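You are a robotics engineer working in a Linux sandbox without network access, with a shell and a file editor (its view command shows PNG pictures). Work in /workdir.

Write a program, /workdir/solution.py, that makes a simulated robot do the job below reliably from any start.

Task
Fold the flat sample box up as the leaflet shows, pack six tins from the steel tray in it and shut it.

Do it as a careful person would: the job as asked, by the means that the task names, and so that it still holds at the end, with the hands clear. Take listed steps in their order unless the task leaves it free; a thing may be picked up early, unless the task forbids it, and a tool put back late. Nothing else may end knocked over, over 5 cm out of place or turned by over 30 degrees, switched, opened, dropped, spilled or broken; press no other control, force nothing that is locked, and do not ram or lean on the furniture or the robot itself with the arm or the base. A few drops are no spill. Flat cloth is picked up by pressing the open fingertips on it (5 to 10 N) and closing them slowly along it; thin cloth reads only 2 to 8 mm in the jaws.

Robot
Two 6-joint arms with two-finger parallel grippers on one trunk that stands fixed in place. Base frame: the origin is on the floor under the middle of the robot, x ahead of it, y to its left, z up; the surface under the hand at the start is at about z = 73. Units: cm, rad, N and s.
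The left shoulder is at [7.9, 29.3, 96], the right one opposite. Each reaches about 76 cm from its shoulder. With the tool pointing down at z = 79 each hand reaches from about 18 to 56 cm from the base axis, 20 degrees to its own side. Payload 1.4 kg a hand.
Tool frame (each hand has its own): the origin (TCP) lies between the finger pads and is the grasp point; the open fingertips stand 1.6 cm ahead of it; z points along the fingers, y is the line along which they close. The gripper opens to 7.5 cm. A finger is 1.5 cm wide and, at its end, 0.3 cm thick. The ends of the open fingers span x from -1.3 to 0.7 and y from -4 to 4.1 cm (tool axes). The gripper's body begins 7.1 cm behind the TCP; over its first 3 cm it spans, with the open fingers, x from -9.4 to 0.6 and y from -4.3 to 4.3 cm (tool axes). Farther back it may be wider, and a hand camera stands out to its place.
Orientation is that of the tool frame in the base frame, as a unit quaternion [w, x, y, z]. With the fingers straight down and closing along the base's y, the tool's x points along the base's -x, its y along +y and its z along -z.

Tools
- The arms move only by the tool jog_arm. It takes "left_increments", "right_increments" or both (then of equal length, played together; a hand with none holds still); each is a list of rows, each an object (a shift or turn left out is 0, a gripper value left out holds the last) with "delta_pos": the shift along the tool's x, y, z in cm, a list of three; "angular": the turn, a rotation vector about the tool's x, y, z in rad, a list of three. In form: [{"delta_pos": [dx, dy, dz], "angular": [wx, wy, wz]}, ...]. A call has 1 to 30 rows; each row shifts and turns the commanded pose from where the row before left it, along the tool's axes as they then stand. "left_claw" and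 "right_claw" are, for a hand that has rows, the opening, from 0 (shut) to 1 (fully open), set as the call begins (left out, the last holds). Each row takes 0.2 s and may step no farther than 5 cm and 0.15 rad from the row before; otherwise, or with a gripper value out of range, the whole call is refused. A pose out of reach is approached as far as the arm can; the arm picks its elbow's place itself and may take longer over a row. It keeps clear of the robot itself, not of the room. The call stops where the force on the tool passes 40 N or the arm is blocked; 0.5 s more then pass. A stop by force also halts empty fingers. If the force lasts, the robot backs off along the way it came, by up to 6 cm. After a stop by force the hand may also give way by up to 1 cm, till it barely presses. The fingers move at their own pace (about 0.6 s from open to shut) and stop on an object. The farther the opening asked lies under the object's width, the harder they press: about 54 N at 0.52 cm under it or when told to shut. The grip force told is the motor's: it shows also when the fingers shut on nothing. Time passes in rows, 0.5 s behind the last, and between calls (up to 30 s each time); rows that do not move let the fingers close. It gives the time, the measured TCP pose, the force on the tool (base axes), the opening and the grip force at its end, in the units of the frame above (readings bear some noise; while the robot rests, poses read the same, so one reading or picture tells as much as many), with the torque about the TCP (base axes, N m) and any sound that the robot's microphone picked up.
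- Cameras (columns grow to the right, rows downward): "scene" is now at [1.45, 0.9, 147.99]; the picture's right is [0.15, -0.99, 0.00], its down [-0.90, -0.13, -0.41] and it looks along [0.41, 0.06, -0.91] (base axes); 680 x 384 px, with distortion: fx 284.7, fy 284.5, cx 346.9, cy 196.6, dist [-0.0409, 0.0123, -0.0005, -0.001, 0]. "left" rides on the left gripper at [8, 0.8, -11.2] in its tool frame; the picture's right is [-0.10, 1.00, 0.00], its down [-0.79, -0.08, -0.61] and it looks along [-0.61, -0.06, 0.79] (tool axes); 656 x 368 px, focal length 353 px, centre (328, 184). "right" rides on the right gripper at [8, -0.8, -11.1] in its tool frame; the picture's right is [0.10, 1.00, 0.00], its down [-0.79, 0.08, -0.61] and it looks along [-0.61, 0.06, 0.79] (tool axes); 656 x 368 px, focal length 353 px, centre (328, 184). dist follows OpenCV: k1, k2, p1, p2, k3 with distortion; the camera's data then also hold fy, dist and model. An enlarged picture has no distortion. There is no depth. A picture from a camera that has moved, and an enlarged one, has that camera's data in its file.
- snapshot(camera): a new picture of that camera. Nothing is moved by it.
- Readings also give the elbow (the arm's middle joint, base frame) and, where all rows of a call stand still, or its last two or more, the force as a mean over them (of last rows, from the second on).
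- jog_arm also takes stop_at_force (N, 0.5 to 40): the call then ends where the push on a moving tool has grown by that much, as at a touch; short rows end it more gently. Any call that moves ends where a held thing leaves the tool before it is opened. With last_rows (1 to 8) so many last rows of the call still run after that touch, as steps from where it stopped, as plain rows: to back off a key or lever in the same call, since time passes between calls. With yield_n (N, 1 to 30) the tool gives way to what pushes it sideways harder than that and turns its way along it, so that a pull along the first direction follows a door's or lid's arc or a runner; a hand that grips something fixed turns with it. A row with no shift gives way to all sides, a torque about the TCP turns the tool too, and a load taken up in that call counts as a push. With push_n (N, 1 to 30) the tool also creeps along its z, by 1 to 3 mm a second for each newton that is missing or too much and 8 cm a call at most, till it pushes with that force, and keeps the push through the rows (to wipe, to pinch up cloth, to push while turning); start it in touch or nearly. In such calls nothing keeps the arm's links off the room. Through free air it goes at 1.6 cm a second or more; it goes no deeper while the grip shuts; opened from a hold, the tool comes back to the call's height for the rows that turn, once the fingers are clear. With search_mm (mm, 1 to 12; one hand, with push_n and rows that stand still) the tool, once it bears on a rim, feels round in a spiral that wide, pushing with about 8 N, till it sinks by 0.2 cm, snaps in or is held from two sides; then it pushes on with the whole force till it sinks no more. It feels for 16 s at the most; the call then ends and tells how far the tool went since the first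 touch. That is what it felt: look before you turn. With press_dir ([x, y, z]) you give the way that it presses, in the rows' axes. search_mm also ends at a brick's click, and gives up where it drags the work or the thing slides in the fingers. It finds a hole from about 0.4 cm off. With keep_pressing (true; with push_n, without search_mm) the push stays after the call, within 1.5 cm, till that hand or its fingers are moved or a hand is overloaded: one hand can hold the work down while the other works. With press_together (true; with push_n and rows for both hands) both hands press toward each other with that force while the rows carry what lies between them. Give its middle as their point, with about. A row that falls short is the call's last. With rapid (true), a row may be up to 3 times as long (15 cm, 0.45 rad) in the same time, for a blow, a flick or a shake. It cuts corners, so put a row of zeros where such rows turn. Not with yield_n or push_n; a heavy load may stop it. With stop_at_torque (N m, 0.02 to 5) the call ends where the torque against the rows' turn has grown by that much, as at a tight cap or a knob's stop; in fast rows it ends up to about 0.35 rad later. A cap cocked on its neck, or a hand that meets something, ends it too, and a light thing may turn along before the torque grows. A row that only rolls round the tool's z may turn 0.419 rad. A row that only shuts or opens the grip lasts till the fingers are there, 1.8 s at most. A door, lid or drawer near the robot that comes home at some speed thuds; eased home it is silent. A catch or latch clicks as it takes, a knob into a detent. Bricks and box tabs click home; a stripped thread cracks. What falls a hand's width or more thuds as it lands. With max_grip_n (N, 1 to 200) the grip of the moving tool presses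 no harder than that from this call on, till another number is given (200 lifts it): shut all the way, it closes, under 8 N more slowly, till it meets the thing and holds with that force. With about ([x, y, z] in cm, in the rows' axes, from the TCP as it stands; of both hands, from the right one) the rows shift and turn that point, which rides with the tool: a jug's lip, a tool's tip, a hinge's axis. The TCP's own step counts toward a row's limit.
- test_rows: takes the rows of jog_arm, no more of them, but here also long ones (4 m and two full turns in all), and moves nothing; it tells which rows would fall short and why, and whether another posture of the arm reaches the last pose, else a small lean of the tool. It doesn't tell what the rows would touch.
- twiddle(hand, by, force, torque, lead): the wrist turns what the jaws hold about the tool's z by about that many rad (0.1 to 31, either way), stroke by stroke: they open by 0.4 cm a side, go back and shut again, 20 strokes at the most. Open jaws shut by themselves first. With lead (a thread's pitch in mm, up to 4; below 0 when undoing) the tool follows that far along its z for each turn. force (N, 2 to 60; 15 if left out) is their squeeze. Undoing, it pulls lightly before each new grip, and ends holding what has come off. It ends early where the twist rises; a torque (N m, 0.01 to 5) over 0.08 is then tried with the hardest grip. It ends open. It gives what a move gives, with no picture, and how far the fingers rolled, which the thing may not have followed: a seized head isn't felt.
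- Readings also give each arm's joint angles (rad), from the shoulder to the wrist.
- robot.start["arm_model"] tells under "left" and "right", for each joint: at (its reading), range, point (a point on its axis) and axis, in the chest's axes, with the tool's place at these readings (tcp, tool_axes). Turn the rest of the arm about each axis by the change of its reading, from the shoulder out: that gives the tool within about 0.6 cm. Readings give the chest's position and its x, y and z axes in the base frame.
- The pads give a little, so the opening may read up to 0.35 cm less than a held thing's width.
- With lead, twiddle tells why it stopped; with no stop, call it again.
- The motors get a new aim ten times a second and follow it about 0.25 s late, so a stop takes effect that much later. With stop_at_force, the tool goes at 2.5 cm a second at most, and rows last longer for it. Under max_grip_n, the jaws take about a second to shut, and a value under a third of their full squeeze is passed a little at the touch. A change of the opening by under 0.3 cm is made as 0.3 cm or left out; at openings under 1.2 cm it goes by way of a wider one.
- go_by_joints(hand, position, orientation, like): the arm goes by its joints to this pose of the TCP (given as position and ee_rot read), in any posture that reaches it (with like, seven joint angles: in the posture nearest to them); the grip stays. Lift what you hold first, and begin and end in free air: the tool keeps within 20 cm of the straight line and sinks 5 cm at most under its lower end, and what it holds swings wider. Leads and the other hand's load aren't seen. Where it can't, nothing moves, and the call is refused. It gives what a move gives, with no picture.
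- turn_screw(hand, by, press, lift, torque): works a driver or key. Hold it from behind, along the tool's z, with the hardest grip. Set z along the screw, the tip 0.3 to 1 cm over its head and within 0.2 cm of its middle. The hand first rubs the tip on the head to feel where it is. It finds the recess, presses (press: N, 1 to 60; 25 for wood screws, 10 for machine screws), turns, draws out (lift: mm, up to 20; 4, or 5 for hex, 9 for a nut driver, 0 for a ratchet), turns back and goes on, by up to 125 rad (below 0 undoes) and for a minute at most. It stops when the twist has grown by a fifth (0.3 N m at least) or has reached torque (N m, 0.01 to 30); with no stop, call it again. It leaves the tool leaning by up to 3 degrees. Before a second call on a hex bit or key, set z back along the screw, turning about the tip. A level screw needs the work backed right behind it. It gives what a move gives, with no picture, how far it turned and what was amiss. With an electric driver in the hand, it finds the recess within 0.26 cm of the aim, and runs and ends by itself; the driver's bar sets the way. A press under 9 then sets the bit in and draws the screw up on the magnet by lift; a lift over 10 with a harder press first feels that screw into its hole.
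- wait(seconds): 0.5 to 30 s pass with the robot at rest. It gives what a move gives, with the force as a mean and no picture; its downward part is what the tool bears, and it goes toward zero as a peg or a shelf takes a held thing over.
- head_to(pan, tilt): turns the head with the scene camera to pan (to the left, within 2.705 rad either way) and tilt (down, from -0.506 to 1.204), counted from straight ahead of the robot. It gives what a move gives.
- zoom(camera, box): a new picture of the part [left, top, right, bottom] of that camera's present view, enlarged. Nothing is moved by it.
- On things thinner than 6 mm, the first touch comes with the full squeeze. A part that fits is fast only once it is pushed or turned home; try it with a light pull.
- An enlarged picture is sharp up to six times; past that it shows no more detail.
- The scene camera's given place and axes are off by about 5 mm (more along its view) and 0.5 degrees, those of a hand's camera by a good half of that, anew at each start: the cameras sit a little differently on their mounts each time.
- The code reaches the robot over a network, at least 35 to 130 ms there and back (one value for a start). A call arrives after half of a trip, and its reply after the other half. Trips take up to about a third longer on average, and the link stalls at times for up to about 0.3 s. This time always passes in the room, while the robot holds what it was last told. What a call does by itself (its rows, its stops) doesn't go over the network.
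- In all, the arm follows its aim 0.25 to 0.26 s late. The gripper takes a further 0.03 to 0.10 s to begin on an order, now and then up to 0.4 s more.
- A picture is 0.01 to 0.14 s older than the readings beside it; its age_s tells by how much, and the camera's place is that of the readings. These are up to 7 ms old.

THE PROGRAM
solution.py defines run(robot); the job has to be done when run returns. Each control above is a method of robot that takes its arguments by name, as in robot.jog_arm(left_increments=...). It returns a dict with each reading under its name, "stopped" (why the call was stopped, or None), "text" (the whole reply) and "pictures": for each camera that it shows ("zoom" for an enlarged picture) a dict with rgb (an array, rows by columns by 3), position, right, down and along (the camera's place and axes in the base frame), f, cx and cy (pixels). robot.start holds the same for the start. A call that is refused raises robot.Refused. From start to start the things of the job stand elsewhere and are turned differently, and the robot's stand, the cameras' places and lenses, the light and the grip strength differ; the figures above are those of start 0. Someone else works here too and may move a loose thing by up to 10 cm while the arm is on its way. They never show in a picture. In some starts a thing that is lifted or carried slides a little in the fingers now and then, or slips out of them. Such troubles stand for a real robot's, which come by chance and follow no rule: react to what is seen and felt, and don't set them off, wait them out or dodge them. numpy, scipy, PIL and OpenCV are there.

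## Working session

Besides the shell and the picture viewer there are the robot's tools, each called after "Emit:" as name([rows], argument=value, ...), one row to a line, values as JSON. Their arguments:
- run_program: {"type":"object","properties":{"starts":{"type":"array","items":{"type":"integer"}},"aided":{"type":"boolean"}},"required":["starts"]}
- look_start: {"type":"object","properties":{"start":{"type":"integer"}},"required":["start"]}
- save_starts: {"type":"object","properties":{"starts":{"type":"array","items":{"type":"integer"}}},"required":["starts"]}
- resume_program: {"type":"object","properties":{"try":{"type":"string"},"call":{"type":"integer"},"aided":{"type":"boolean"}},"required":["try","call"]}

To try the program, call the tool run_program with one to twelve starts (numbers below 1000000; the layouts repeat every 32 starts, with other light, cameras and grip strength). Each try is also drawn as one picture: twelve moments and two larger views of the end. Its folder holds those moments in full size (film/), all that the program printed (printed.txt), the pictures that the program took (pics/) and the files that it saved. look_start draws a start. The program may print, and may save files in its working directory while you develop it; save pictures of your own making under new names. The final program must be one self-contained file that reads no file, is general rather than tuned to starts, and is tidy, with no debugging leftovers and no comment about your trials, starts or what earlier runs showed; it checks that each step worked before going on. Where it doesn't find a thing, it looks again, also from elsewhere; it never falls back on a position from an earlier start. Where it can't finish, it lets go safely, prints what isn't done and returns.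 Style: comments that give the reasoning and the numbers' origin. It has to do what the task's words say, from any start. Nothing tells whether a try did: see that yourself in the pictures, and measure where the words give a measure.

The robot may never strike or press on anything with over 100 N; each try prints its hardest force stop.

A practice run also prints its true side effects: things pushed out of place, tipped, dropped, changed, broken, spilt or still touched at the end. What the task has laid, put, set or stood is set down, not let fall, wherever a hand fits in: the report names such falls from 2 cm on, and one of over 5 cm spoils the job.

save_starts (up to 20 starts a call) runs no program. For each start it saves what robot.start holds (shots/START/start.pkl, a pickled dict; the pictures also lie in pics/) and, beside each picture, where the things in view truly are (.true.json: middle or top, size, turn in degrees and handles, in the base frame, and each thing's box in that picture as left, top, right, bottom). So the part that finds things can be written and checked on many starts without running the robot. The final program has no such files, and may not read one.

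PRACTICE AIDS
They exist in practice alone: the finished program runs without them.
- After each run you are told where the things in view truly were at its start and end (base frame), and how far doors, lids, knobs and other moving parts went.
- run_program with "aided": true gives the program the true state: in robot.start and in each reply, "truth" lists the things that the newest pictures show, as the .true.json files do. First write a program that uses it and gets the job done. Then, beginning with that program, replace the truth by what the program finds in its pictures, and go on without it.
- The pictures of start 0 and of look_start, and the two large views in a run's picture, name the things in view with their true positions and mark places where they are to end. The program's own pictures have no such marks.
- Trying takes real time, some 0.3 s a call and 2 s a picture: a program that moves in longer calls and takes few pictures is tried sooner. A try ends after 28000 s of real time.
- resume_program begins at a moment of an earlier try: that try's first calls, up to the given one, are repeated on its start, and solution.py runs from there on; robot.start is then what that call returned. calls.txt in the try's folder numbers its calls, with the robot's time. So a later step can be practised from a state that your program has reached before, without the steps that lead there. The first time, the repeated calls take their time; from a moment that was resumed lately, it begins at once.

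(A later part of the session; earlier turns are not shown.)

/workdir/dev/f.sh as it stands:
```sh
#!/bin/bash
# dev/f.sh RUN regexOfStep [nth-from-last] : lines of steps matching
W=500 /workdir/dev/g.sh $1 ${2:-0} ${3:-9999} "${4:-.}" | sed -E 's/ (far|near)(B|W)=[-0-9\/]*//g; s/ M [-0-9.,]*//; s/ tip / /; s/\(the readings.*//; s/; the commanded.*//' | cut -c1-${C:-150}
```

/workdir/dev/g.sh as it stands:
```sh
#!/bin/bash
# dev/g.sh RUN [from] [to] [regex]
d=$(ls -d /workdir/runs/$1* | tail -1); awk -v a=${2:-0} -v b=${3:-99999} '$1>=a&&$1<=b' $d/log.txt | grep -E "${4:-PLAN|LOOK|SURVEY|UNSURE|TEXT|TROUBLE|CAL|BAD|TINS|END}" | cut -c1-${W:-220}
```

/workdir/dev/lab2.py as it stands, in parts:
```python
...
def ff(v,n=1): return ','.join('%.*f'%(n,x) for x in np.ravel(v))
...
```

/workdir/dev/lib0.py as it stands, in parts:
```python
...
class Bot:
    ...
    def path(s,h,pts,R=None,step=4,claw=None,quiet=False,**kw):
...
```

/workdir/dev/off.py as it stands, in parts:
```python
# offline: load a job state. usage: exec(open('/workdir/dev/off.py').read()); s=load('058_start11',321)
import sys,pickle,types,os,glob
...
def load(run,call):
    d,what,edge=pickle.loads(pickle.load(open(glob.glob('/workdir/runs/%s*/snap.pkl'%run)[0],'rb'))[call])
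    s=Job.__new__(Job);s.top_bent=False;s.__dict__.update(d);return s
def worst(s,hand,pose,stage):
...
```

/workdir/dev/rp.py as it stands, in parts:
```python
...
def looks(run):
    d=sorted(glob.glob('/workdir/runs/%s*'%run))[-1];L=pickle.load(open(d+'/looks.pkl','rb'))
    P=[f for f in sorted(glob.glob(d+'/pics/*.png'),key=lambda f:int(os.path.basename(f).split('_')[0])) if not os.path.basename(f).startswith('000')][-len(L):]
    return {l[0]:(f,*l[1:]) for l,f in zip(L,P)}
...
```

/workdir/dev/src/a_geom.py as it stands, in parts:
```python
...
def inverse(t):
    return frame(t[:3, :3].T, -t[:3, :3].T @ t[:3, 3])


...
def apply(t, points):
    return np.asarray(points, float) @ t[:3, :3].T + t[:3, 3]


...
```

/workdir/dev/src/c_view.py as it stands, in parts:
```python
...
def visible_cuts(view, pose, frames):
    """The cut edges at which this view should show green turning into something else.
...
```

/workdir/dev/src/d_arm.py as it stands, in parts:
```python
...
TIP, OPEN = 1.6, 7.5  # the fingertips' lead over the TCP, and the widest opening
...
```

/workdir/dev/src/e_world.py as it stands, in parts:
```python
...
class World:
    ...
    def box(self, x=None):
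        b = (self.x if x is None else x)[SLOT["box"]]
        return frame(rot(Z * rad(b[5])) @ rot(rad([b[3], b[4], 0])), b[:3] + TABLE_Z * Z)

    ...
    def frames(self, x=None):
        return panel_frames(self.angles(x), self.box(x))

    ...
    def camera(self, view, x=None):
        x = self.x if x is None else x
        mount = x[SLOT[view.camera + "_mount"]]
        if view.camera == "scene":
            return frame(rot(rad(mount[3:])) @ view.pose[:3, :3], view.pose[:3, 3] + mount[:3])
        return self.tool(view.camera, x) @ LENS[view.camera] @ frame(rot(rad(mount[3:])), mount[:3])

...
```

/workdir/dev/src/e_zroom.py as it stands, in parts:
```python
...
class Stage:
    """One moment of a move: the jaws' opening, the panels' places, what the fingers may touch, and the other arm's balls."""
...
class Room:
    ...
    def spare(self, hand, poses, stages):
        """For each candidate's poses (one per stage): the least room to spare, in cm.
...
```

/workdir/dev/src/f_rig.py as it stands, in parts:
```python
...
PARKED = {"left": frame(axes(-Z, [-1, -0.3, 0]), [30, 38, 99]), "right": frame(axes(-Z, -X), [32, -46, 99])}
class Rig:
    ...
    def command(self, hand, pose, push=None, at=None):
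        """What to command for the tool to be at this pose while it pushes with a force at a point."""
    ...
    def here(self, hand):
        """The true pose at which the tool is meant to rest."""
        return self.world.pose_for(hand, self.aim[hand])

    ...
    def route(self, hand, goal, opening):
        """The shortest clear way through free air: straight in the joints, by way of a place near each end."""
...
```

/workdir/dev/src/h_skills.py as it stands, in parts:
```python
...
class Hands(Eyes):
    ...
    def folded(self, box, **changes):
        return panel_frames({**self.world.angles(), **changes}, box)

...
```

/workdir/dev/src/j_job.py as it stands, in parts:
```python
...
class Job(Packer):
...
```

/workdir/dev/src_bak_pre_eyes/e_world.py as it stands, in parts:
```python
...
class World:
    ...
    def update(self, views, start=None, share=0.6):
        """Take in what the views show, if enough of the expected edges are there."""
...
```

```bash
cd /workdir; C=190 dev/f.sh 065_start0 690 905 'STEP|PLAN|LOOK|SURVEY|UNSURE|TEXT|TROUBLE|CAL|BAD|TINS|END|check' | tail -60; ls runs/065_start0/ runs/065_start0/film
```

```text
792 check r 29/33 w4/268 s23 box 41.0,-21.4,5.8 40.4,-22.0,5.0 front=90/89 rim=85/90 inner=94/90 flap=45 far=89/89 farF=89 near=89/89 nearF=89
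797 PLAN take right 41.7,8.2,74.5 z 0.00,0.00,-1.00 y 0.87,0.50,0.00
803 PLAN set right -5.5,-3.3,1.4 z 0.00,-0.00,-1.00 y -0.08,1.00,-0.00
805 check r 44/58 w13/318 s27 box 41.1,-21.4,6.0 40.4,-22.0,5.0 front=90/89 rim=85/90 inner=94/90 flap=45 far=89 farF=89 near=89/89 nearF=89/90
813 SURVEY  180/204 w20/527 s152 box 41.1,-21.5,5.6 40.4,-22.0,5.0 front=90 rim=85 inner=94 flap=46/46 far=89 farF=89 near=89/89 nearF=89
814 TINS 6 edge 20.0 tray 41,17,67 stand ['59,-52,95,1'] loose 0 packed ['4.9,2.4', '-5.9,-3.2', '-5.6,2.7', '4.9,-3.5', '-0.5,2.7', '-0.0,-3.2']
814 STEP shutting the lid t=1173 real=2841
814 PLAN right m-0.7 z 0.2,0.2,-1.0 | at -1,3,4 z 0.3,-0.6,-0.7
816 check l 98/115 w3/225 s84 box 40.9,-21.4,5.8 40.4,-22.0,5.0 front=90/89 rim=85/90 inner=94/90 flap=46 far=89/89 farF=89 near=89/89 nearF=89/90
822 check r 45/49 w2/188 s40 box 41.4,-21.5,5.5 40.4,-22.0,5.0 front=90/89 rim=85/90 inner=94 flap=47/46 far=89/89 farF=89 near=89/89 nearF=89
834 SURVEY  183/196 w31/540 s160 box 41.1,-21.5,6.2 40.5,-22.1,6.0 front=90 rim=85 inner=94 back=36/37 flap=46/46 far=89 farF=89 near=89/89 nearF=89
834 TINS 6 edge 20.0 tray 41,17,67 stand ['59,-52,95,1'] loose 0 packed ['4.9,2.4', '-5.9,-3.2', '-5.6,2.7', '4.9,-3.5', '-0.5,2.7', '-0.0,-3.2']
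834 STEP shutting the lid t=1211 real=2916
834 PLAN right m-0.9 z 0.5,0.7,-0.5 | at -0,8,7 z -0.1,-0.7,-0.7 | left m0.0 z 0.0,-0.3,-1.0
836 check l 53/57 w3/148 s48 box 40.9,-21.5,6.4 40.5,-22.1,6.0 front=90/89 rim=85/90 inner=94 back=36 flap=46/46 far=89/89 farF=89 near=89/89 nearF=89/90
840 TROUBLE no clear way for the right hand ['shut_lid', 'close_lid', 'close', 'push', 'approach', 'travel']
845 SURVEY  BAD 21/161 w276/360 s-219 r88 box 40.9,-21.5,6.4 40.6,-22.5,5.0 front=90 rim=85 inner=94 back=36/35 flap=46/46 far=89 farF=89 near=89/89 nearF=89
848 SURVEY  149/156 w58/429 s114 r-121 box 41.1,-22.2,6.0 40.6,-22.5,5.0 front=90 rim=85 inner=94 back=35/35 flap=46/46 far=89 farF=89 near=89/89 nearF=89
848 TINS 6 edge 20.0 tray 41,17,67 stand ['59,-53,95,1'] loose 0 packed ['4.9,2.4', '-5.9,-3.2', '-5.6,2.7', '4.9,-3.5', '-0.5,2.7', '-0.0,-3.2']
848 STEP shutting the lid t=1236 real=2959
848 PLAN slide right at 10,0,4 z -0.0,0.0,-1.0 | at 10,0,8 z -0.0,0.0,-1.0 to 41.0,-21.0,-1.0
850 check r 26/28 w3/152 s22 box 41.3,-21.9,6.0 40.6,-22.5,5.0 front=90/89 rim=85/89 inner=94 back=34/35 flap=46 far=89/89 farF=89 near=89 nearF=89
859 SURVEY  186/200 w25/542 s166 box 41.3,-21.2,1.0 40.6,-21.7,1.0 front=90 rim=85 inner=94 back=34/35 flap=46/46 far=89 farF=89 near=89/89 nearF=89
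859 TINS 6 edge 20.0 tray 41,17,67 stand ['59,-51,95,1'] loose 0 packed ['4.9,2.4', '-5.9,-3.2', '-5.6,2.7', '4.9,-3.5', '-0.5,2.7', '-0.0,-3.2']
859 PLAN slide right at 10,0,4 z -0.0,0.0,-1.0 | at 10,0,8 z -0.0,0.0,-1.0 to 41.0,-21.0,-1.0
861 check r 25/27 w4/150 s21 box 41.3,-21.1,1.2 40.6,-21.7,1.0 front=90/89 rim=85/89 inner=94 back=34/35 flap=45 far=89/90 farF=89 near=89 nearF=89/90
869 SURVEY  187/197 w26/543 s169 box 41.3,-21.2,0.7 40.6,-21.6,0.0 front=90 rim=85 inner=94 back=34/35 flap=46/46 far=89 farF=89 near=89/89 nearF=89
869 TINS 6 edge 20.0 tray 41,17,67 stand ['59,-51,95,1'] loose 0 packed ['4.9,2.4', '-5.9,-3.2', '-5.6,2.7', '4.9,-3.5', '-0.5,2.7', '-0.0,-3.2']
869 PLAN right m-0.4 z 0.3,0.7,-0.7 | at -0,8,7 z -0.0,-0.5,-0.9 | left m0.3 z 0.3,-0.2,-1.0
871 check l 47/49 w2/112 s44 box 41.2,-21.1,1.1 40.6,-21.6,0.0 front=90/89 rim=85/89 inner=94 back=34 flap=46/46 far=89/90 farF=89 near=89/89 nearF=89/90
877 check r BAD 29/43 w60/71 s-11 box 41.2,-21.1,1.1 40.6,-22.0,0.0 front=90/89 rim=85/88 inner=94/91 back=34 lid=0/-2 flap=46/45 far=89/90 farF=89 near=89 nearF=89/90
877 TROUBLE the box is not as it was ['shut_lid', 'close_lid', 'close', 'push', 'approach', 'check']
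885 SURVEY  BAD 11/75 w233/257 s-152 r117 box 41.2,-21.1,1.1 40.6,-22.0,0.0 front=90 rim=85 inner=94 back=34/25 lid=0/-2 flap=46/45 far=89 farF=89 near=89/89 nearF=89
888 SURVEY  147/153 w73/462 s104 r-137 box 41.2,-21.7,0.3 40.6,-22.0,0.0 front=90 rim=85 inner=94 back=26/25 lid=-4/-2 flap=44/45 far=89 farF=89 near=89/89 nearF=89
888 TINS 6 edge 20.0 tray 41,17,67 stand ['59,-53,95,1'] loose 0 packed ['4.9,2.4', '-5.9,-3.2', '-5.6,2.7', '4.9,-3.5', '-0.5,2.7', '-0.0,-3.2']
888 STEP shutting the lid t=1307 real=3074
888 TROUBLE the hands can't reach the box for this ['shut_lid', 'close_lid', 'arrange']
891 SURVEY  184/197 w25/555 s164 box 41.3,-21.5,0.3 40.6,-22.0,0.0 front=90 rim=85 inner=94 back=25/25 lid=-3/-2 flap=44/45 far=89 farF=89 near=89/89 nearF=89
891 TINS 6 edge 20.0 tray 41,17,67 stand ['59,-51,95,2'] loose 0 packed ['4.9,2.4', '-5.9,-3.2', '-5.6,2.7', '4.9,-3.5', '-0.5,2.7', '-0.0,-3.2']
891 STEP shutting the lid t=1327 real=3120
891 TROUBLE the hands can't reach the box for this ['shut_lid', 'close_lid', 'arrange']
893 SURVEY  187/201 w24/553 s168 box 41.4,-21.5,0.3 40.6,-22.0,0.0 front=90 rim=85 inner=94 back=25/25 lid=-3/-2 flap=44/45 far=89 farF=89 near=89/89 nearF=89
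893 TINS 6 edge 20.0 tray 41,17,67 stand ['59,-51,95,2'] loose 0 packed ['4.9,2.4', '-5.9,-3.2', '-5.6,2.7', '4.9,-3.5', '-0.5,2.7', '-0.0,-3.2']
893 STEP shutting the lid t=1327 real=3167
893 TROUBLE the hands can't reach the box for this ['shut_lid', 'close_lid', 'arrange']
895 SURVEY  187/200 w24/553 s168 box 41.4,-21.5,0.3 40.6,-22.0,0.0 front=90 rim=85 inner=94 back=25/25 lid=-3/-2 flap=44/45 far=89 farF=89 near=89/89 nearF=89
895 TINS 6 edge 20.0 tray 41,17,67 stand ['59,-51,95,2'] loose 0 packed ['4.9,2.4', '-5.9,-3.2', '-5.6,2.7', '4.9,-3.5', '-0.5,2.7', '-0.0,-3.2']
895 STEP shutting the lid t=1327 real=3211
895 TROUBLE the hands can't reach the box for this ['shut_lid', 'close_lid', 'arrange']
897 SURVEY  187/200 w24/554 s168 box 41.4,-21.5,0.3 40.6,-22.0,0.0 front=90 rim=85 inner=94 back=25/25 lid=-3/-2 flap=44/45 far=89 farF=89 near=89/89 nearF=89
897 TINS 6 edge 20.0 tray 41,17,67 stand ['59,-51,95,2'] loose 0 packed ['4.9,2.4', '-5.9,-3.2', '-5.6,2.7', '4.9,-3.5', '-0.5,2.7', '-0.0,-3.2']
897 STEP shutting the lid t=1327 real=3247
897 TROUBLE the hands can't reach the box for this ['shut_lid', 'close_lid', 'arrange']
899 SURVEY  188/200 w24/553 s170 box 41.4,-21.5,0.3 40.6,-22.0,0.0 front=90 rim=85 inner=94 back=25/25 lid=-3/-2 flap=44/45 far=89 farF=89 near=89/89 nearF=89
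899 TINS 6 edge 20.0 tray 41,17,67 stand ['59,-51,95,2'] loose 0 packed ['4.9,2.4', '-5.9,-3.2', '-5.6,2.7', '4.9,-3.5', '-0.5,2.7', '-0.0,-3.2']
899 STEP shutting the lid t=1327 real=3289
899 TROUBLE the hands can't reach the box for this ['shut_lid', 'close_lid', 'arrange']
901 SURVEY  187/200 w24/553 s168 box 41.4,-21.5,0.3 40.6,-22.0,0.0 front=90 rim=85 inner=94 back=25/25 lid=-3/-2 flap=44/45 far=89 farF=89 near=89/89 nearF=89
901 TINS 6 edge 20.0 tray 41,17,67 stand ['59,-51,95,2'] loose 0 packed ['4.9,2.4', '-5.9,-3.2', '-5.6,2.7', '4.9,-3.5', '-0.5,2.7', '-0.0,-3.2']
901 END real=3330
runs/065_start0/:
calls.txt
film
film.png
log.txt
looks.pkl
pics
printed.txt
snap.pkl
solution.py

runs/065_start0/film:
00_0s.png
01_61s.png
02_144s.png
03_275s.png
04_512s.png
05_691s.png
06_956s.png
07_1173s.png
08_1258s.png
09_1308s.png
10_1383s.png
11_1418s.png
```

```bash
cd /workdir; cat dev/src/e_zroom.py dev/src/i_tins.py
```

```text
# ---------------------------------------------------------------- keeping clear
def finger_section(z):
    """A finger's slanted edge (x) and its thickness at this z."""
    zs, slanted, _, thick = np.array(FINGER[::-1]).T
    return np.interp(z, zs, slanted), np.interp(z, zs, thick)


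def build_balls():
    """Balls that cover the hand: x, y, z, radius, room to keep, and which jaw carries them (or 0)."""
    balls = []
    for z in (1.45, 0.9, 0.3, -0.4, -1.2, -2.1, -3.1, -4.3, -5.6):
        slanted, thick = finger_section(z)
        radius = thick / 2
        for x in np.linspace(slanted + radius, 0.7 - radius, 2 + int((0.7 - slanted) / max(1.0, thick))):
            balls += [(x, side * radius, z, radius, 0.25 + 0.05 * (1.6 - z), side) for side in (1, -1)]
    balls += [(x, y, -8.3, 1.9, 0.8, 0) for x in (-7.6, -5.3, -3.1, -0.9) for y in (-3, 0, 3)]
    balls += [(-4.4, 0, -12.5, 3.4, 1.2, 0), (-4.4, 0, -16.6, 4.3, 1.5, 0), (8.1, 0, -12.4, 3.5, 1.2, 0),
              (1, 0, -13.5, 1.7, 1.2, 0), (4, 0, -13.5, 1.7, 1.2, 0)]
    return np.array(balls)


HAND_BALLS = build_balls()
LINK_RADII = np.array([6, 6, 6, 6.5, 5.5, 5, 5, 5, 5])
RADII = np.r_[HAND_BALLS[:, 3], LINK_RADII]
KEEP = np.r_[HAND_BALLS[:, 4], np.full(len(LINK_RADII), 1.5)]
ON_FINGER = np.r_[HAND_BALLS[:, 5] != 0, np.zeros(len(LINK_RADII), bool)]
AT_TIP = np.r_[HAND_BALLS[:, 2] > 0, np.zeros(len(LINK_RADII), bool)]
ON_HAND = np.arange(len(RADII)) < len(HAND_BALLS)
# The robot stops its arms well short of each other and of its body; test_rows tells by how much.
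APART = RADII + np.r_[np.where(HAND_BALLS[:-5, 5] != 0, 1.25, 1.5), 1.25, 3.5, 1, 1, 1, np.full(len(LINK_RADII), 2.1)]
BULKY = (RADII > 0.7) | (np.r_[HAND_BALLS[:, 2], LINK_RADII * 0] > 1)
PLATE_FRONT, PLATE_TOP = 16.5, 91  # of the plate that carries the arms
ROBOT_BODY = [Slab([(-20, -52), (PLATE_FRONT, -52), (PLATE_FRONT, 52), (-20, 52)], 82.5, PLATE_TOP),
              Slab([(-8, -8), (8, -8), (8, 8), (-8, 8)], 0, 160)]  # the trunk and the head's mast


def arm_balls(hand, poses, q, opening):
    """The centres of the balls that cover hand and arm, for any number of poses."""
    local = HAND_BALLS[:, :3] + np.outer(HAND_BALLS[:, 5], Y) * opening / 2
    on_hand = np.einsum("...ij,nj->...ni", poses[..., :3, :3], local) + poses[..., None, :3, 3]
    out = np.stack([np.cos(q[..., 0]), SIGN[hand] * np.sin(q[..., 0]), 0 * q[..., 0]], -1)
    shoulder = arm_base(hand) + SHOULDER_OUT * out + SHOULDER_Z * Z
    lean, slope = q[..., 1:2], q[..., 1:2] + q[..., 2:3] - FOREARM_BEND
    elbow = shoulder + UPPER_ARM * (np.sin(lean) * out + np.cos(lean) * Z)
    wrist = elbow + FOREARM * (np.sin(slope) * out + np.cos(slope) * Z)
    links = [shoulder + t * (elbow - shoulder) for t in (0.25, 0.5, 0.75, 1)] + [elbow + t * (wrist - elbow) for t in np.linspace(0.2, 1, 5)]
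    return np.concatenate([on_hand, np.stack(links, -2)], -2)


class Stage:
    """One moment of a move: the jaws' opening, the panels' places, what the fingers may touch, and the other arm's balls."""

    def __init__(self, opening, frames, touched=(), other=None):
        self.opening, self.frames, self.touched, self.other = opening, frames, touched, other


BEST_PLACE = (41, -21, 6)  # x, y and yaw at which the arms' kinematics allow every step


class Room:
    """The table's front edge and the things that stand about."""

    def __init__(self):
        self.put_edge(0)
        self.offsets = dict.fromkeys(HANDS, 0.0)  # of the arms' joints
        self.leniency = 0.0  # how much of the room to keep from the card is waived
        self.tray, self.tray_parts, self.standing = None, [], []
        self.loose = []  # the middles of the tins that are yet to be packed
        self.packed = []  # and of those that are, in the box frame

    def put_edge(self, edge):
        self.edge, self.table = edge, Slab([(edge, -150), (200, -150), (200, 150), (edge, 150)], 0, TABLE_Z)

    def put_tray(self, pose):
        """The tray measures 24 by 16 cm, and its rim is 1.2 cm high."""
        def slab(x, y, height):
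            return Slab(apply(pose, box_corners(x, y, (0,))[[0, 1, 3, 2]])[:, :2], TABLE_Z, TABLE_Z + height)

        self.tray, self.tray_parts = pose, [slab((-12, 12), (-8, 8), TRAY_FLOOR)]
        for s in (1, -1):
            self.tray_parts += [slab((11.6 * s, 12 * s), (-8, 8), 1.2), slab((-12, 12), (7.6 * s, 8 * s), 1.2)]

    def obstacles(self):
        return [*self.standing, *self.tray_parts, *map(Drum, self.loose)]

    def margin(self, frames):
        """By how much the box would lie safely on the table like this, and clear of the other things."""
        outline = place_cuts(frames, np.arange(0, len(CUT_PANEL), 4))[0]
        floor = apply(frames["floor"], [[0, 0, 0], [0, -6, 0]])  # the lid draws the weight 6 cm back
        return min(floor[0, 0] - self.edge - 6, floor[1, 0] - self.edge - 3, *(slab.distance(outline).min() for slab in self.obstacles()))

    def places(self, yaws):
        """Poses for the box on the table, beginning with those where both hands reach it best."""
        grid = np.array(list(product(np.arange(36.5, 51, 1.5), np.arange(-31.5, 0, 1.5), yaws)))
        away = np.linalg.norm((grid - BEST_PLACE) / [2, 2.5, 9], axis=1)
        return [frame(rot(Z * rad(yaw)), [x, y, TABLE_Z]) for x, y, yaw in grid[np.argsort(away)]]

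    def reach(self, hand, poses):
        return arm_angles(hand, poses, self.offsets[hand])

    def spare(self, hand, poses, stages):
        """For each candidate's poses (one per stage): the least room to spare, in cm.

        A twentieth of a radian to a joint's limit counts as a centimetre.
        """
        q, room = self.reach(hand, poses)
        steady = np.abs(np.diff(q, axis=1)).max((1, 2), initial=0) < 2.5
        spare = np.where(steady, 20 * room.min(1) - 1, -9.0)
        for k, stage in enumerate(stages):
            live = np.flatnonzero(spare > 0)
            balls = arm_balls(hand, poses[live, k], q[live, k], stage.opening)
            gaps = np.where(ON_FINGER & ("table" in stage.touched), 9, self.table.distance(balls))
            for slab in self.obstacles():
                gaps = np.minimum(gaps, slab.distance(balls))
            for middle in self.packed:
                gap = Drum(apply(stage.frames["floor"], middle)).distance(balls)
                gaps = np.minimum(gaps, np.where(AT_TIP & ("tin" in stage.touched), 9, gap))
            for slab in ROBOT_BODY:
                gaps = np.minimum(gaps, np.where(ON_HAND, slab.distance(balls), 99))
            for name, panel in NET.items():
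                gap = panel.distance(apply(inverse(stage.frames[name]), balls)) + self.leniency
                gaps = np.minimum(gaps, np.where(ON_FINGER & (name in stage.touched), 9, gap))
            spare[live] = np.minimum(spare[live], (gaps - RADII - KEEP).min(1))
            if stage.other is not None and len(live):
                theirs = stage.other.reshape(-1, len(RADII), 3)[:, BULKY]
                apart = cdist(balls[:, BULKY].reshape(-1, 3), theirs.reshape(-1, 3)) - np.tile(APART[BULKY], len(theirs))
                spare[live] = np.minimum(spare[live], (apart.min(1).reshape(len(live), -1) - APART[BULKY]).min(1))
        return spare


def leanings(tilts, bearings=12, rolls=12):
    """Tool orientations: each tilt from straight down, toward every bearing, at every roll."""
    down = np.diag([-1.0, 1, -1])
    return np.array([rot(rad(tilt) * np.array([np.cos(b), np.sin(b), 0])) @ rot(Z * roll) @ down
                     for tilt in tilts for b in np.linspace(0, 2 * np.pi, bearings if tilt else 1, endpoint=False)
                     for roll in np.linspace(0, 2 * np.pi, rolls, endpoint=False)])


def slant(turns):
    return np.arccos(-turns[..., 2, 2].clip(-1, 1))


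def frames_of(turns, places):
    poses = np.zeros(np.broadcast_shapes(turns.shape[:-2], np.shape(places)[:-1]) + (4, 4))
    poses[..., :3, :3], poses[..., :3, 3], poses[..., 3, 3] = turns, places, 1
    return poses


def finger_edges(opening, sides=(1, -1)):
    """Points along the four long edges of the fingers, in the tool frame."""
    z = np.arange(1.6, -6.2, -0.25)
    slanted, thick = finger_section(z)
    return np.vstack([np.column_stack([x, side * (opening / 2 + y), z])
                      for side in sides for x in (slanted, 0 * z + 0.7) for y in (0 * z, thick)])


def touching(turns, place, name, point, face, opening=0.0, sides=(1, -1)):
    """Tool poses with the fingertips at a point of a panel, drawn back till they just touch it.

    Place is the panel's frame, and face is 1 for its upper face and -1 for its underside.
    Also gives how far up the finger the touch may come, if angles are off by 5 degrees.
    """
    tip = np.array([0, np.mean(sides) * (opening / 2 + 0.14), TIP])
    local = finger_edges(opening, sides) - tip
    edges = local @ np.swapaxes(place[:3, :3].T @ turns, 1, 2) + [*point, 0]
    depths = np.where(NET[name].outside(edges) < 0, -face * edges[..., 2], -9)
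    up = -local[(depths - 0.09 * local[:, 2]).argmax(1), 2]
    seat = np.array([*point, CARD * (face > 0)]) + np.outer(face * np.maximum(depths.max(1), 0), Z)
    return frames_of(turns, apply(place, seat) - turns @ tip), up


# ---------------------------------------------------------------- the tins
TIN_OPEN, TIN_LOOSE = 6.6, 5.1  # the opening to take a tin, and to let it go among others
OVER_TINS, OVER_TRAY, OVER_WALLS = 3.3, 5.0, 6.4  # how high a tin is carried, and from where it is looked at


def common_grip(picks, places):
    """The best hand and tilt that are good both to take a tin and to set it down: (merit, (hand, tilt))."""
    return max(((picks[key][0] + places[key][0], key) for key in picks if key in places), default=(-9, None))


class Packer(Hands):
    def tin_grips(self, box, middle, opening, rise):
        """For each hand and tilt about the jaws' line, the best way round to hold a tin here: {(hand, tilt): (merit, pose)}."""
        stages, grips = [Stage(opening, self.folded(box), ("table", "floor", "near back ear", "far back ear"))] * 3, {}
        for tilt in (0, 15, -15, 28, -28, 40, -40):
            turns = np.array([jaw_turn(rot(Z * yaw) @ X, 0, 1, tilt) for yaw in rad(np.arange(0, 360, 10))])
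            down = frames_of(turns, middle + (0.3 + abs(tilt) / 200) * Z - turns @ TIN_GRIP)
            poses = np.stack([frame(p=height * Z) @ down for height in (rise, rise / 2, 0)], 1)
            for hand in HANDS:
                # A negative tilt also lowers the camera, which then sees the lid at a slant.
                found = self.choose(hand, poses, stages, np.full(len(down), max(tilt / 100, -tilt / 60)))
                if found:
                    grips[hand, tilt] = found[0], down[found[1]]
        return grips

    def in_box(self, tin):
        return NET["floor"].outside(apply(inverse(self.world.box()), tin)) < 0

    def plan_spots(self, box):
        """The free spots, each with the grips that are good there whichever others are filled; None if one is out of reach."""
        room, places = self.room, []
        packed, loose = room.packed, room.loose
        spots = np.delete(SPOTS, linear_sum_assignment(cdist(np.reshape(packed, (-1, 3)), SPOTS))[1], 0)
        room.loose = [tin for tin in loose if not self.in_box(tin)]
        for k, spot in enumerate(spots):
            room.packed = [*packed, *np.delete(spots, k, 0)]
            places.append(self.tin_grips(box, apply(box, spot), TIN_LOOSE, OVER_WALLS) if all(places) else {})
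        room.packed, room.loose = packed, loose
        return all(places) and list(zip(spots, places))

    def tins_near(self, view, middle, reach):
        """The tins that a hand's view shows at about this place and height, nearest first."""
        found = find_tins(view, self.world.camera(view), middle[2] + TIN_HEIGHT / 2, middle[:2] - reach - 3, [2 * reach + 6] * 2, 0.1)
        return sorted((at for at, score in found if score > 0.55), key=lambda at: np.linalg.norm(at - middle))

    def opening_for(self, tin):
        return TIN_LOOSE + 0.4 if self.in_box(tin) else TIN_OPEN

    def take_tin(self, tin, hand, pick):
        """Gives the tin's middle in the tool frame."""
        self.park(OTHER[hand])
        self.travel(hand, shifted(pick, OVER_TRAY * Z), self.opening_for(tin))
        seen = self.tins_near(self.snap(hand), tin, 3)
        if not seen:
            raise Trouble("a tin is not where it was")
        pick = shifted(pick, seen[0] - tin)
        self.move(hand, shifted(pick, OVER_TINS * Z), speed=8)
        self.steer({hand: pick})
        if self.force(hand)[2] > 12:
            raise Trouble("a finger came down on something")
        self.set_jaws(hand, 0, 45, rows=5)
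        inside = apply(inverse(self.world.tool(hand)), seen[0]) * [1, 0, 1]
        self.room.loose = [other for other in self.room.loose if other is not tin]
        self.carrying[hand] = pick
        self.move(hand, shifted(pick, OVER_TINS * Z), speed=8)
        self.feel_tin(hand)
        return inside

    def feel_tin(self, hand):
        if not -0.7 < self.world.opening[hand] - 2 * TIN_RADIUS < 0.4:
            del self.carrying[hand]
            raise Trouble("the tin is not in the jaws")

    def carry(self, hand, goal):
        """Take a tin to a pose above the box, level, and no higher than it must go."""
        frames, start = self.world.frames(), self.here(hand)
        poses = np.array([between(start, goal, share) for share in np.linspace(0, 1, 17)])
        tins = poses[:, :3, 3] + poses[:, :3, :3] @ TIN_GRIP
        near_box = NET["floor"].outside(apply(inverse(frames["floor"]), tins)) < 6.5
        poses[:, 2, 3] = np.where(np.maximum.accumulate(near_box), goal[2, 3], start[2, 3])
        stages = [Stage(2 * TIN_RADIUS, frames, other=self.balls(OTHER[hand]))] * len(poses)
        if self.room.spare(hand, poses[None], stages)[0] > 0:
            self.move(hand, poses, speed=16)
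        else:
            self.move(hand, shifted(start, (OVER_WALLS - OVER_TINS) * Z))
            self.travel(hand, goal)
        self.feel_tin(hand)

    def note_packed(self, view):
        """Correct the places of the packed tins that this view shows."""
        box = self.world.box()
        for at in apply(inverse(box), np.reshape(self.tins_near(view, apply(box, SPOTS.mean(0)), 9), (-1, 3))):
            for k, middle in enumerate(self.room.packed):
                if np.linalg.norm(at - middle) < 1.5:
                    self.room.packed[k] = at

    def set_tin(self, hand, inside, spot, place):
        self.carry(hand, shifted(self.world.box() @ place, OVER_WALLS * Z))
        view = self.check(hand)
        self.note_packed(view)
        # The jaws draw a tin a little as they shut, and it may slide in them on the way.
        tool = self.world.tool(hand)
        for seen in self.tins_near(view, apply(tool, inside), 1.5)[:1]:
            if np.linalg.norm(seen - apply(tool, inside)) < 2:
                inside = apply(inverse(tool), seen) * [1, 0, 1]
        for other in self.room.packed:  # give way to a neighbour that stands off its spot
            spot = spot + unit(spot - other) * np.clip(2 * TIN_RADIUS + 0.7 - np.linalg.norm(spot - other), 0, 0.4)
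        down = self.world.box() @ shifted(place, spot - apply(place, inside))
        self.move(hand, [shifted(down, OVER_WALLS * Z), shifted(down, OVER_TINS * Z)], speed=8)
        self.steer({hand: shifted(down, 0.8 * Z)})
        if self.force(hand)[2] > 12:
            raise Trouble("the tin came down on something")
        self.steer({hand: shifted(down, -0.2 * Z)}, speed=5)
        self.feel_tin(hand)
        self.room.packed.append(apply(inverse(self.world.box()) @ self.world.tool(hand), inside) * [1, 1, 0] + spot * Z)
        self.set_jaws(hand, TIN_LOOSE, rows=2)
        del self.carrying[hand]
        self.move(hand, shifted(down, OVER_WALLS * Z), speed=12)

    def put_down(self, hand):
        """Set a tin down outside the box: where it was taken, unless another place has been chosen."""
        pose, here = self.carrying[hand], self.here(hand)
        above = shifted(pose, OVER_TRAY * Z)
        high = max(above[2, 3], here[2, 3], TABLE_Z + OVER_WALLS + 2 if self.in_box(here[:3, 3]) else 0)
        self.move(hand, [shifted(here, (high - here[2, 3]) * Z), shifted(above, (high - above[2, 3]) * Z), shifted(pose, 0.8 * Z)])
        self.steer({hand: shifted(pose, -0.2 * Z)}, speed=5)
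        self.set_jaws(hand, TIN_LOOSE + 0.5)
        del self.carrying[hand]
        self.move(hand, above)

    def pass_on(self, tin, picks, places):
        """Where no hand reaches both a tin and its spot, one sets it on the table for the other. Gives its middle and the grips there."""
        outline = place_cuts(self.world.frames(), slice(None))[0]
        grid = np.array([[x, y, TABLE_Z + TIN_HEIGHT / 2] for x in self.room.edge + np.arange(6, 27, 3) for y in range(-15, 16, 3)])
        for middle in sorted(grid, key=lambda at: np.hypot(at[0] - 38, at[1])):  # both arms work easily about there
            if min(cdist([middle], outline).min(), *(slab.distance(middle) for slab in self.room.obstacles())) > 7 and not self.in_box(middle):
                grips = self.tin_grips(self.world.box(), middle, TIN_OPEN, OVER_TRAY)
                key = common_grip(picks, grips)[1]
                if key and common_grip(grips, places)[1]:
                    hand = key[0]
                    self.take_tin(tin, hand, picks[key][1])
                    self.carry(hand, shifted(grips[key][1], OVER_TRAY * Z))
                    self.carrying[hand] = grips[key][1]
                    self.put_down(hand)
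                    self.room.loose.append(middle)
                    return middle, grips
        raise Trouble("there is no place to pass a tin on")

    def pack(self):
        """Carry the loose tins to the free spots, first any that stands badly in the box, and count them again."""
        self.survey()
        spots = self.arrange(self.plan_spots)
        box = self.world.box()
        tins = [(tin, self.tin_grips(box, tin, self.opening_for(tin), OVER_TRAY)) for tin in self.room.loose]
        tins = sorted((entry for entry in tins if entry[1]), key=lambda entry: not self.in_box(entry[0]))
        if not tins:
            raise Trouble("no loose tin is within reach")
        for n, k in zip(*linear_sum_assignment([[common_grip(picks, places)[0] for _, places in spots] for _, picks in tins], maximize=True)):
            (tin, picks), (spot, places) = tins[n], spots[k]
            if not common_grip(picks, places)[1]:
                tin, picks = self.pass_on(tin, picks, places)
            key = common_grip(picks, places)[1]
            self.set_tin(key[0], self.take_tin(tin, key[0], picks[key][1]), spot, inverse(box) @ places[key][1])
        self.survey()
```

```bash
cd /workdir; C=200 dev/f.sh 065_start0 834 848 ; echo; C=200 dev/f.sh 065_start0 869 885; ls runs/065_start0/pics | tail -30 | tr '\n' ' '; C=200 dev/f.sh 065_start20 600 900 'TROUBLE|BAD|PLAN.*\|' | tail -12
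```

```text
834 SURVEY  183/196 w31/540 s160 box 41.1,-21.5,6.2 40.5,-22.1,6.0 front=90 rim=85 inner=94 back=36/37 flap=46/46 far=89 farF=89 near=89/89 nearF=89
834 TINS 6 edge 20.0 tray 41,17,67 stand ['59,-52,95,1'] loose 0 packed ['4.9,2.4', '-5.9,-3.2', '-5.6,2.7', '4.9,-3.5', '-0.5,2.7', '-0.0,-3.2']
834 STEP shutting the lid t=1211 real=2916
834 PLAN right m-0.9 z 0.5,0.7,-0.5 | at -0,8,7 z -0.1,-0.7,-0.7 | left m0.0 z 0.0,-0.3,-1.0
835 l -0.1,7.3,8.3 z -0.06,-0.66,-0.75 e 0.2,0.4,-0.4 F -0,-0,2 w 0.1 0
836 check l 53/57 w3/148 s48 box 40.9,-21.5,6.4 40.5,-22.1,6.0 front=90/89 rim=85/90 inner=94 back=36 flap=46/46 far=89/89 farF=89 near=89/89 nearF=89/90
837 l -0.0,7.3,5.7 z -0.07,-0.66,-0.75 e 0.2,0.4,-0.5 F -4,4,1 w 0.1 0
838 l -0.1,7.1,5.5 z -0.08,-0.68,-0.73 e 0.2,0.2,0.1 F 0,2,5 w 0.1 0
839 l -0.1,6.7,5.5 z -0.08,-0.69,-0.72 e 0.2,-0.1,0.7 F 0,2,8 w 0.1 0
840 l -0.2,7.8,4.4 z -0.07,-0.64,-0.77 e 0.5,-2.4,3.4 F 1,1,14 w 0.0 42
840 TROUBLE no clear way for the right hand ['shut_lid', 'close_lid', 'close', 'push', 'approach', 'travel']
841 l 0.1,7.6,4.8 z -0.07,-0.66,-0.75 e 0.3,-0.1,0.4 F -4,3,6 w 0.0 42
842 l 0.2,10.4,8.1 z -0.07,-0.64,-0.77 e 0.1,0.3,-0.6 F 4,-4,-2 w 0.0 42
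843 l -4.2,60.5,24.0 z -0.00,0.00,-1.00 e 0.1,0.1,-0.4 F 4,-0,1 w 0.0 42
845 SURVEY  BAD 21/161 w276/360 s-219 r88 box 40.9,-21.5,6.4 40.6,-22.5,5.0 front=90 rim=85 inner=94 back=36/35 flap=46/46 far=89 farF=89 near=89/89 nearF=89
848 SURVEY  149/156 w58/429 s114 r-121 box 41.1,-22.2,6.0 40.6,-22.5,5.0 front=90 rim=85 inner=94 back=35/35 flap=46/46 far=89 farF=89 near=89/89 nearF=89
848 TINS 6 edge 20.0 tray 41,17,67 stand ['59,-53,95,1'] loose 0 packed ['4.9,2.4', '-5.9,-3.2', '-5.6,2.7', '4.9,-3.5', '-0.5,2.7', '-0.0,-3.2']
848 STEP shutting the lid t=1236 real=2959
848 PLAN slide right at 10,0,4 z -0.0,0.0,-1.0 | at 10,0,8 z -0.0,0.0,-1.0 to 41.0,-21.0,-1.0

869 SURVEY  187/197 w26/543 s169 box 41.3,-21.2,0.7 40.6,-21.6,0.0 front=90 rim=85 inner=94 back=34/35 flap=46/46 far=89 farF=89 near=89/89 nearF=89
869 TINS 6 edge 20.0 tray 41,17,67 stand ['59,-51,95,1'] loose 0 packed ['4.9,2.4', '-5.9,-3.2', '-5.6,2.7', '4.9,-3.5', '-0.5,2.7', '-0.0,-3.2']
869 PLAN right m-0.4 z 0.3,0.7,-0.7 | at -0,8,7 z -0.0,-0.5,-0.9 | left m0.3 z 0.3,-0.2,-1.0
870 l -0.1,7.3,8.4 z 0.00,-0.49,-0.87 e 0.1,0.5,-0.2 F 2,-1,2 w 0.0 42
871 check l 47/49 w2/112 s44 box 41.2,-21.1,1.1 40.6,-21.6,0.0 front=90/89 rim=85/89 inner=94 back=34 flap=46/46 far=89/90 farF=89 near=89/89 nearF=89/90
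872 l -0.1,7.1,5.9 z -0.00,-0.50,-0.87 e 0.1,0.3,-0.2 F 0,1,1 w 0.0 42
873 l -0.2,7.0,5.3 z -0.01,-0.50,-0.87 e 0.1,0.2,0.1 F -0,2,6 w 0.0 42
874 l -0.1,6.7,5.3 z -0.01,-0.52,-0.85 e 0.1,-0.0,0.6 F -1,3,8 w 0.0 42
875 l -0.2,7.2,4.8 z -0.01,-0.50,-0.87 e 0.7,-2.9,3.2 F 3,-1,16 w 0.0 42
876 r -3.4,-24.5,9.6 z 0.26,0.68,-0.69 e -0.0,-0.3,0.1 F -2,3,-0 w 0.0 0
877 check r BAD 29/43 w60/71 s-11 box 41.2,-21.1,1.1 40.6,-22.0,0.0 front=90/89 rim=85/88 inner=94/91 back=34 lid=0/-2 flap=46/45 far=89/90 farF=89 near=89 nearF=89/90
877 TROUBLE the box is not as it was ['shut_lid', 'close_lid', 'close', 'push', 'approach', 'check']
878 r -3.3,-24.7,9.7 z 0.26,0.68,-0.69 e 0.1,-0.2,0.1 F 1,-1,1 w 0.0 0
879 r -5.4,-23.5,13.9 z 0.26,0.68,-0.69 e 0.2,-0.3,-0.0 F 4,-3,-0 w 0.0 0
880 l -0.1,6.7,5.3 z -0.01,-0.53,-0.85 e 0.2,-0.3,0.5 F 3,-1,7 w 0.0 41
881 l -0.3,9.2,8.9 z -0.01,-0.50,-0.87 e 0.1,0.3,-0.7 F 0,0,-1 w 0.0 41
882 l -10.1,59.4,24.2 z 0.00,-0.00,-1.00 e -0.1,0.1,-0.2 F 5,1,2 w 0.0 42
883 r -9.4,-24.9,24.4 z 0.00,0.00,-1.00 e 0.2,-0.2,-0.0 F 4,-3,1 w 0.0 0
885 SURVEY  BAD 11/75 w233/257 s-152 r117 box 41.2,-21.1,1.1 40.6,-22.0,0.0 front=90 rim=85 inner=94 back=34/25 lid=0/-2 flap=46/45 far=89 farF=89 near=89/89 nearF=89
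939_zoom.json 939_zoom.png 941_scene.json 941_scene.png 942_zoom.json 942_zoom.png 944_scene.json 944_scene.png 945_zoom.json 945_zoom.png 946_scene.json 946_scene.png 947_zoom.json 947_zoom.png 948_scene.json 948_scene.png 949_zoom.json 949_zoom.png 950_scene.json 950_scene.png 951_zoom.json 951_zoom.png 952_scene.json 952_scene.png 953_zoom.json 953_zoom.png 954_scene.json 954_scene.png 955_zoom.json 955_zoom.png 712 PLAN right m-0.9 z 0.2,0.2,-1.0 | at -1,3,4 z 0.3,-0.6,-0.7
733 PLAN right m-0.8 z 0.5,0.7,-0.5 | at -0,8,7 z -0.1,-0.7,-0.7 | left m-0.1 z 0.3,-0.2,-1.0
751 check l BAD 6/64 w43/104 s-57 box 42.5,-23.2,6.7 42.9,-21.9,7.0 front=90/89 rim=85/92 inner=94/87 back=87/90 lid=65/57 flap=45/45 far=90 farF=89 near=89 nearF=89
751 TROUBLE the box is not as it was ['shut_lid', 'close_lid', 'close', 'check']
759 PLAN right m0.7 z 0.3,0.7,-0.7 | at 0,8,7 z 0.0,-0.7,-0.7 | left m-0.0 z 0.0,-0.3,-1.0
778 check l BAD 8/9 w22/76 s-3 box 41.4,-20.9,-2.2 41.8,-19.7,1.0 front=90/89 rim=85/92 inner=94/88 back=87/90 lid=65/58 flap=46/45 far=90 farF=89 near=89 nearF=89/90
```

```bash
cd /workdir; cat dev/mont.py; grep -n "snapshot" runs/065_start0/calls.txt | sed -n '1,3p'; sed -n 868,886p runs/065_start0/calls.txt | cut -c1-150; ls runs/065_start0/pics | grep -E '^9[0-3]' | grep png | tr '\n' ' '
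```

```text
import sys
from PIL import Image, ImageDraw
# usage: mont.py out cols scale files...
out=sys.argv[1];cols=int(sys.argv[2]);sc=float(sys.argv[3]);fs=sys.argv[4:]
ims=[Image.open(f).convert('RGB') for f in fs]
w=int(max(i.width for i in ims)*sc);h=int(max(i.height for i in ims)*sc)
W=Image.new('RGB',(w*cols,h*((len(ims)+cols-1)//cols)))
for k,(i,f) in enumerate(zip(ims,fs)):
    i=i.resize((int(i.width*sc),int(i.height*sc)),Image.LANCZOS)
    d=ImageDraw.Draw(i);t=f.split('/')[-1][:-4];d.rectangle([0,0,7*len(t),12],fill='black');d.text((2,0),t,fill='yellow')
    W.paste(i,(w*(k%cols),h*(k//cols)))
W.save(out)
3:3 4.1 s snapshot
8:8 9.7 s snapshot
10:10 15.6 s snapshot
868 1276.8 s snapshot
869 1276.9 s zoom
870 1283.2 s jog_arm
871 1283.3 s snapshot
872 1284.4 s jog_arm
873 1285.4 s jog_arm
874 1286.2 s jog_arm
875 1288.0 s jog_arm
876 1290.8 s jog_arm
877 1290.9 s snapshot
878 1292.2 s jog_arm
879 1293.7 s jog_arm
880 1295.2 s jog_arm
881 1296.6 s jog_arm
882 1301.9 s jog_arm
883 1304.7 s jog_arm
884 1304.8 s snapshot
885 1305.7 s zoom
886 1307.6 s head_to
901_scene.png 902_zoom.png 904_right.png 912_scene.png 913_zoom.png 915_right.png 922_scene.png 923_zoom.png 925_left.png 931_right.png 938_scene.png 939_zoom.png 
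```

```bash
cd /workdir; p=runs/065_start0/pics; python3 dev/mont.py /tmp/m.png 2 0.8 $p/923_zoom.png $p/925_left.png $p/931_right.png $p/939_zoom.png; python3 -c "
from PIL import Image;print(Image.open('/tmp/m.png').size)"
```

```text
(1088, 616)
```

View /tmp/m.png

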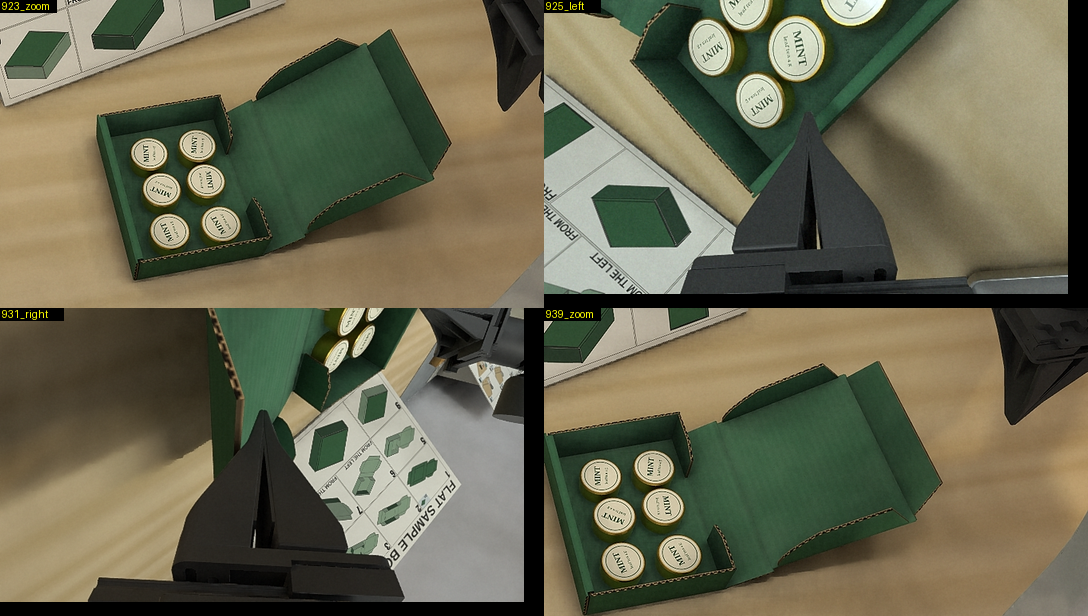

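```bash
cd /workdir; cat > dev/ov.py <<'E'
# python3 dev/ov.py RUN CALL out.png [k=v ...]: overlay of the model as it was before the look at CALL
import sys
args=sys.argv[1:]
exec(open('/workdir/dev/off.py').read())
def looks(run):
    d=glob.glob('/workdir/runs/%s*/'%run)[0];L=pickle.load(open(d+'looks.pkl','rb'))
    pics=sorted(glob.glob(d+'pics/*.png'),key=lambda f:int(os.path.basename(f).split('_')[0]))
    pics=[p for p in pics if int(os.path.basename(p).split('_')[0])>0]
    return L,pics
L,pics=looks(args[0])
k=[i for i,l in enumerate(L) if l[0]==int(args[1])][0]
n,cam,pic,st,T=L[k];print(len(L),len(pics),pics[k],cam,T)
s=Job.__new__(Job);s.__dict__.update(pickle.loads(st))
img=cv2.imread(pics[k]);pic=dict(pic,rgb=img[...,::-1].copy())
view=s.world.view(cam,pic)
for shape,col in (({},(0,0,255)),({a.split('=')[0].replace('_',' '):float(a.split('=')[1]) for a in args[3:]},(255,0,255))):
    if col[0] and not shape: continue
    fr=s.folded(s.world.box(),**shape);idx,px,_=visible_cuts(view,s.world.camera(view),fr)
    for p in px: cv2.circle(img,tuple(map(int,p)),2,col,-1)
cv2.imwrite(args[2],img)
E
python3 dev/ov.py 065_start0 877 /tmp/m.png back=25 lid=-2
```

```text
208 208 /workdir/runs/065_start0/pics/931_right.png right {'a': {'rim': 88.4, 'front': 89.4, 'inner': 90.8, 'flap': 45.0, 'near front ear': 89.6, 'near wing': 93.9, 'lid': -2.1, 'far': 89.5}, 'b': [40.6, -22.0, 0.0]}
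```

View /tmp/m.png

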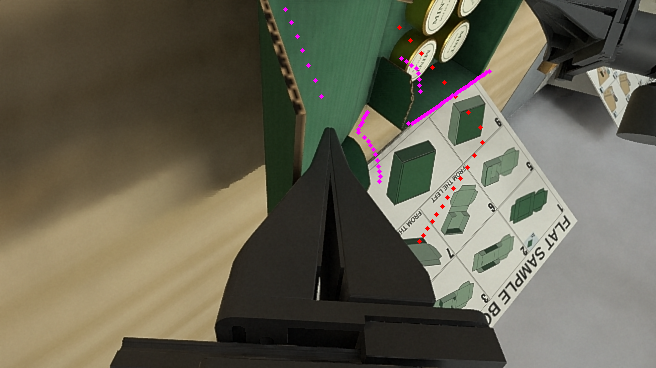

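```bash
cd /workdir; cat > dev/t.py <<'E'
exec(open('/workdir/dev/off.py').read())
def at(run,call):
    L=pickle.load(open(glob.glob('/workdir/runs/%s*/looks.pkl'%run)[0],'rb'))
    l=[l for l in L if l[0]==call][0];s=Job.__new__(Job);s.__dict__.update(pickle.loads(l[3]));return s
s=at('065_start0',877);goal=s.here('right')
s.aim['right']=s.command('right',PARKED['right'])
poses=s.route('right',goal,0);B=s.world.box()
st=Stage(0,s.world.frames())
for p in [s.here('right')]+poses:
    T=inverse(B)@p;print(ff(apply(T,TIP*Z)),ff(T[:3,2],2),ff(T[:3,0],2),s.room.spare('right',p[None,None],[st]).round(2),worst(s,'right',p,st))
E
python3 dev/t.py; sed -n '/^def at/,/return s/p' dev/t.py >> dev/off.py
```

```text
Traceback (most recent call last):
  File "/workdir/dev/t.py", line 9, in <module>
    for p in [s.here('right')]+poses:
             ~~~~~~~~~~~~~~~~~^~~~~~
TypeError: can only concatenate list (not "NoneType") to list
```

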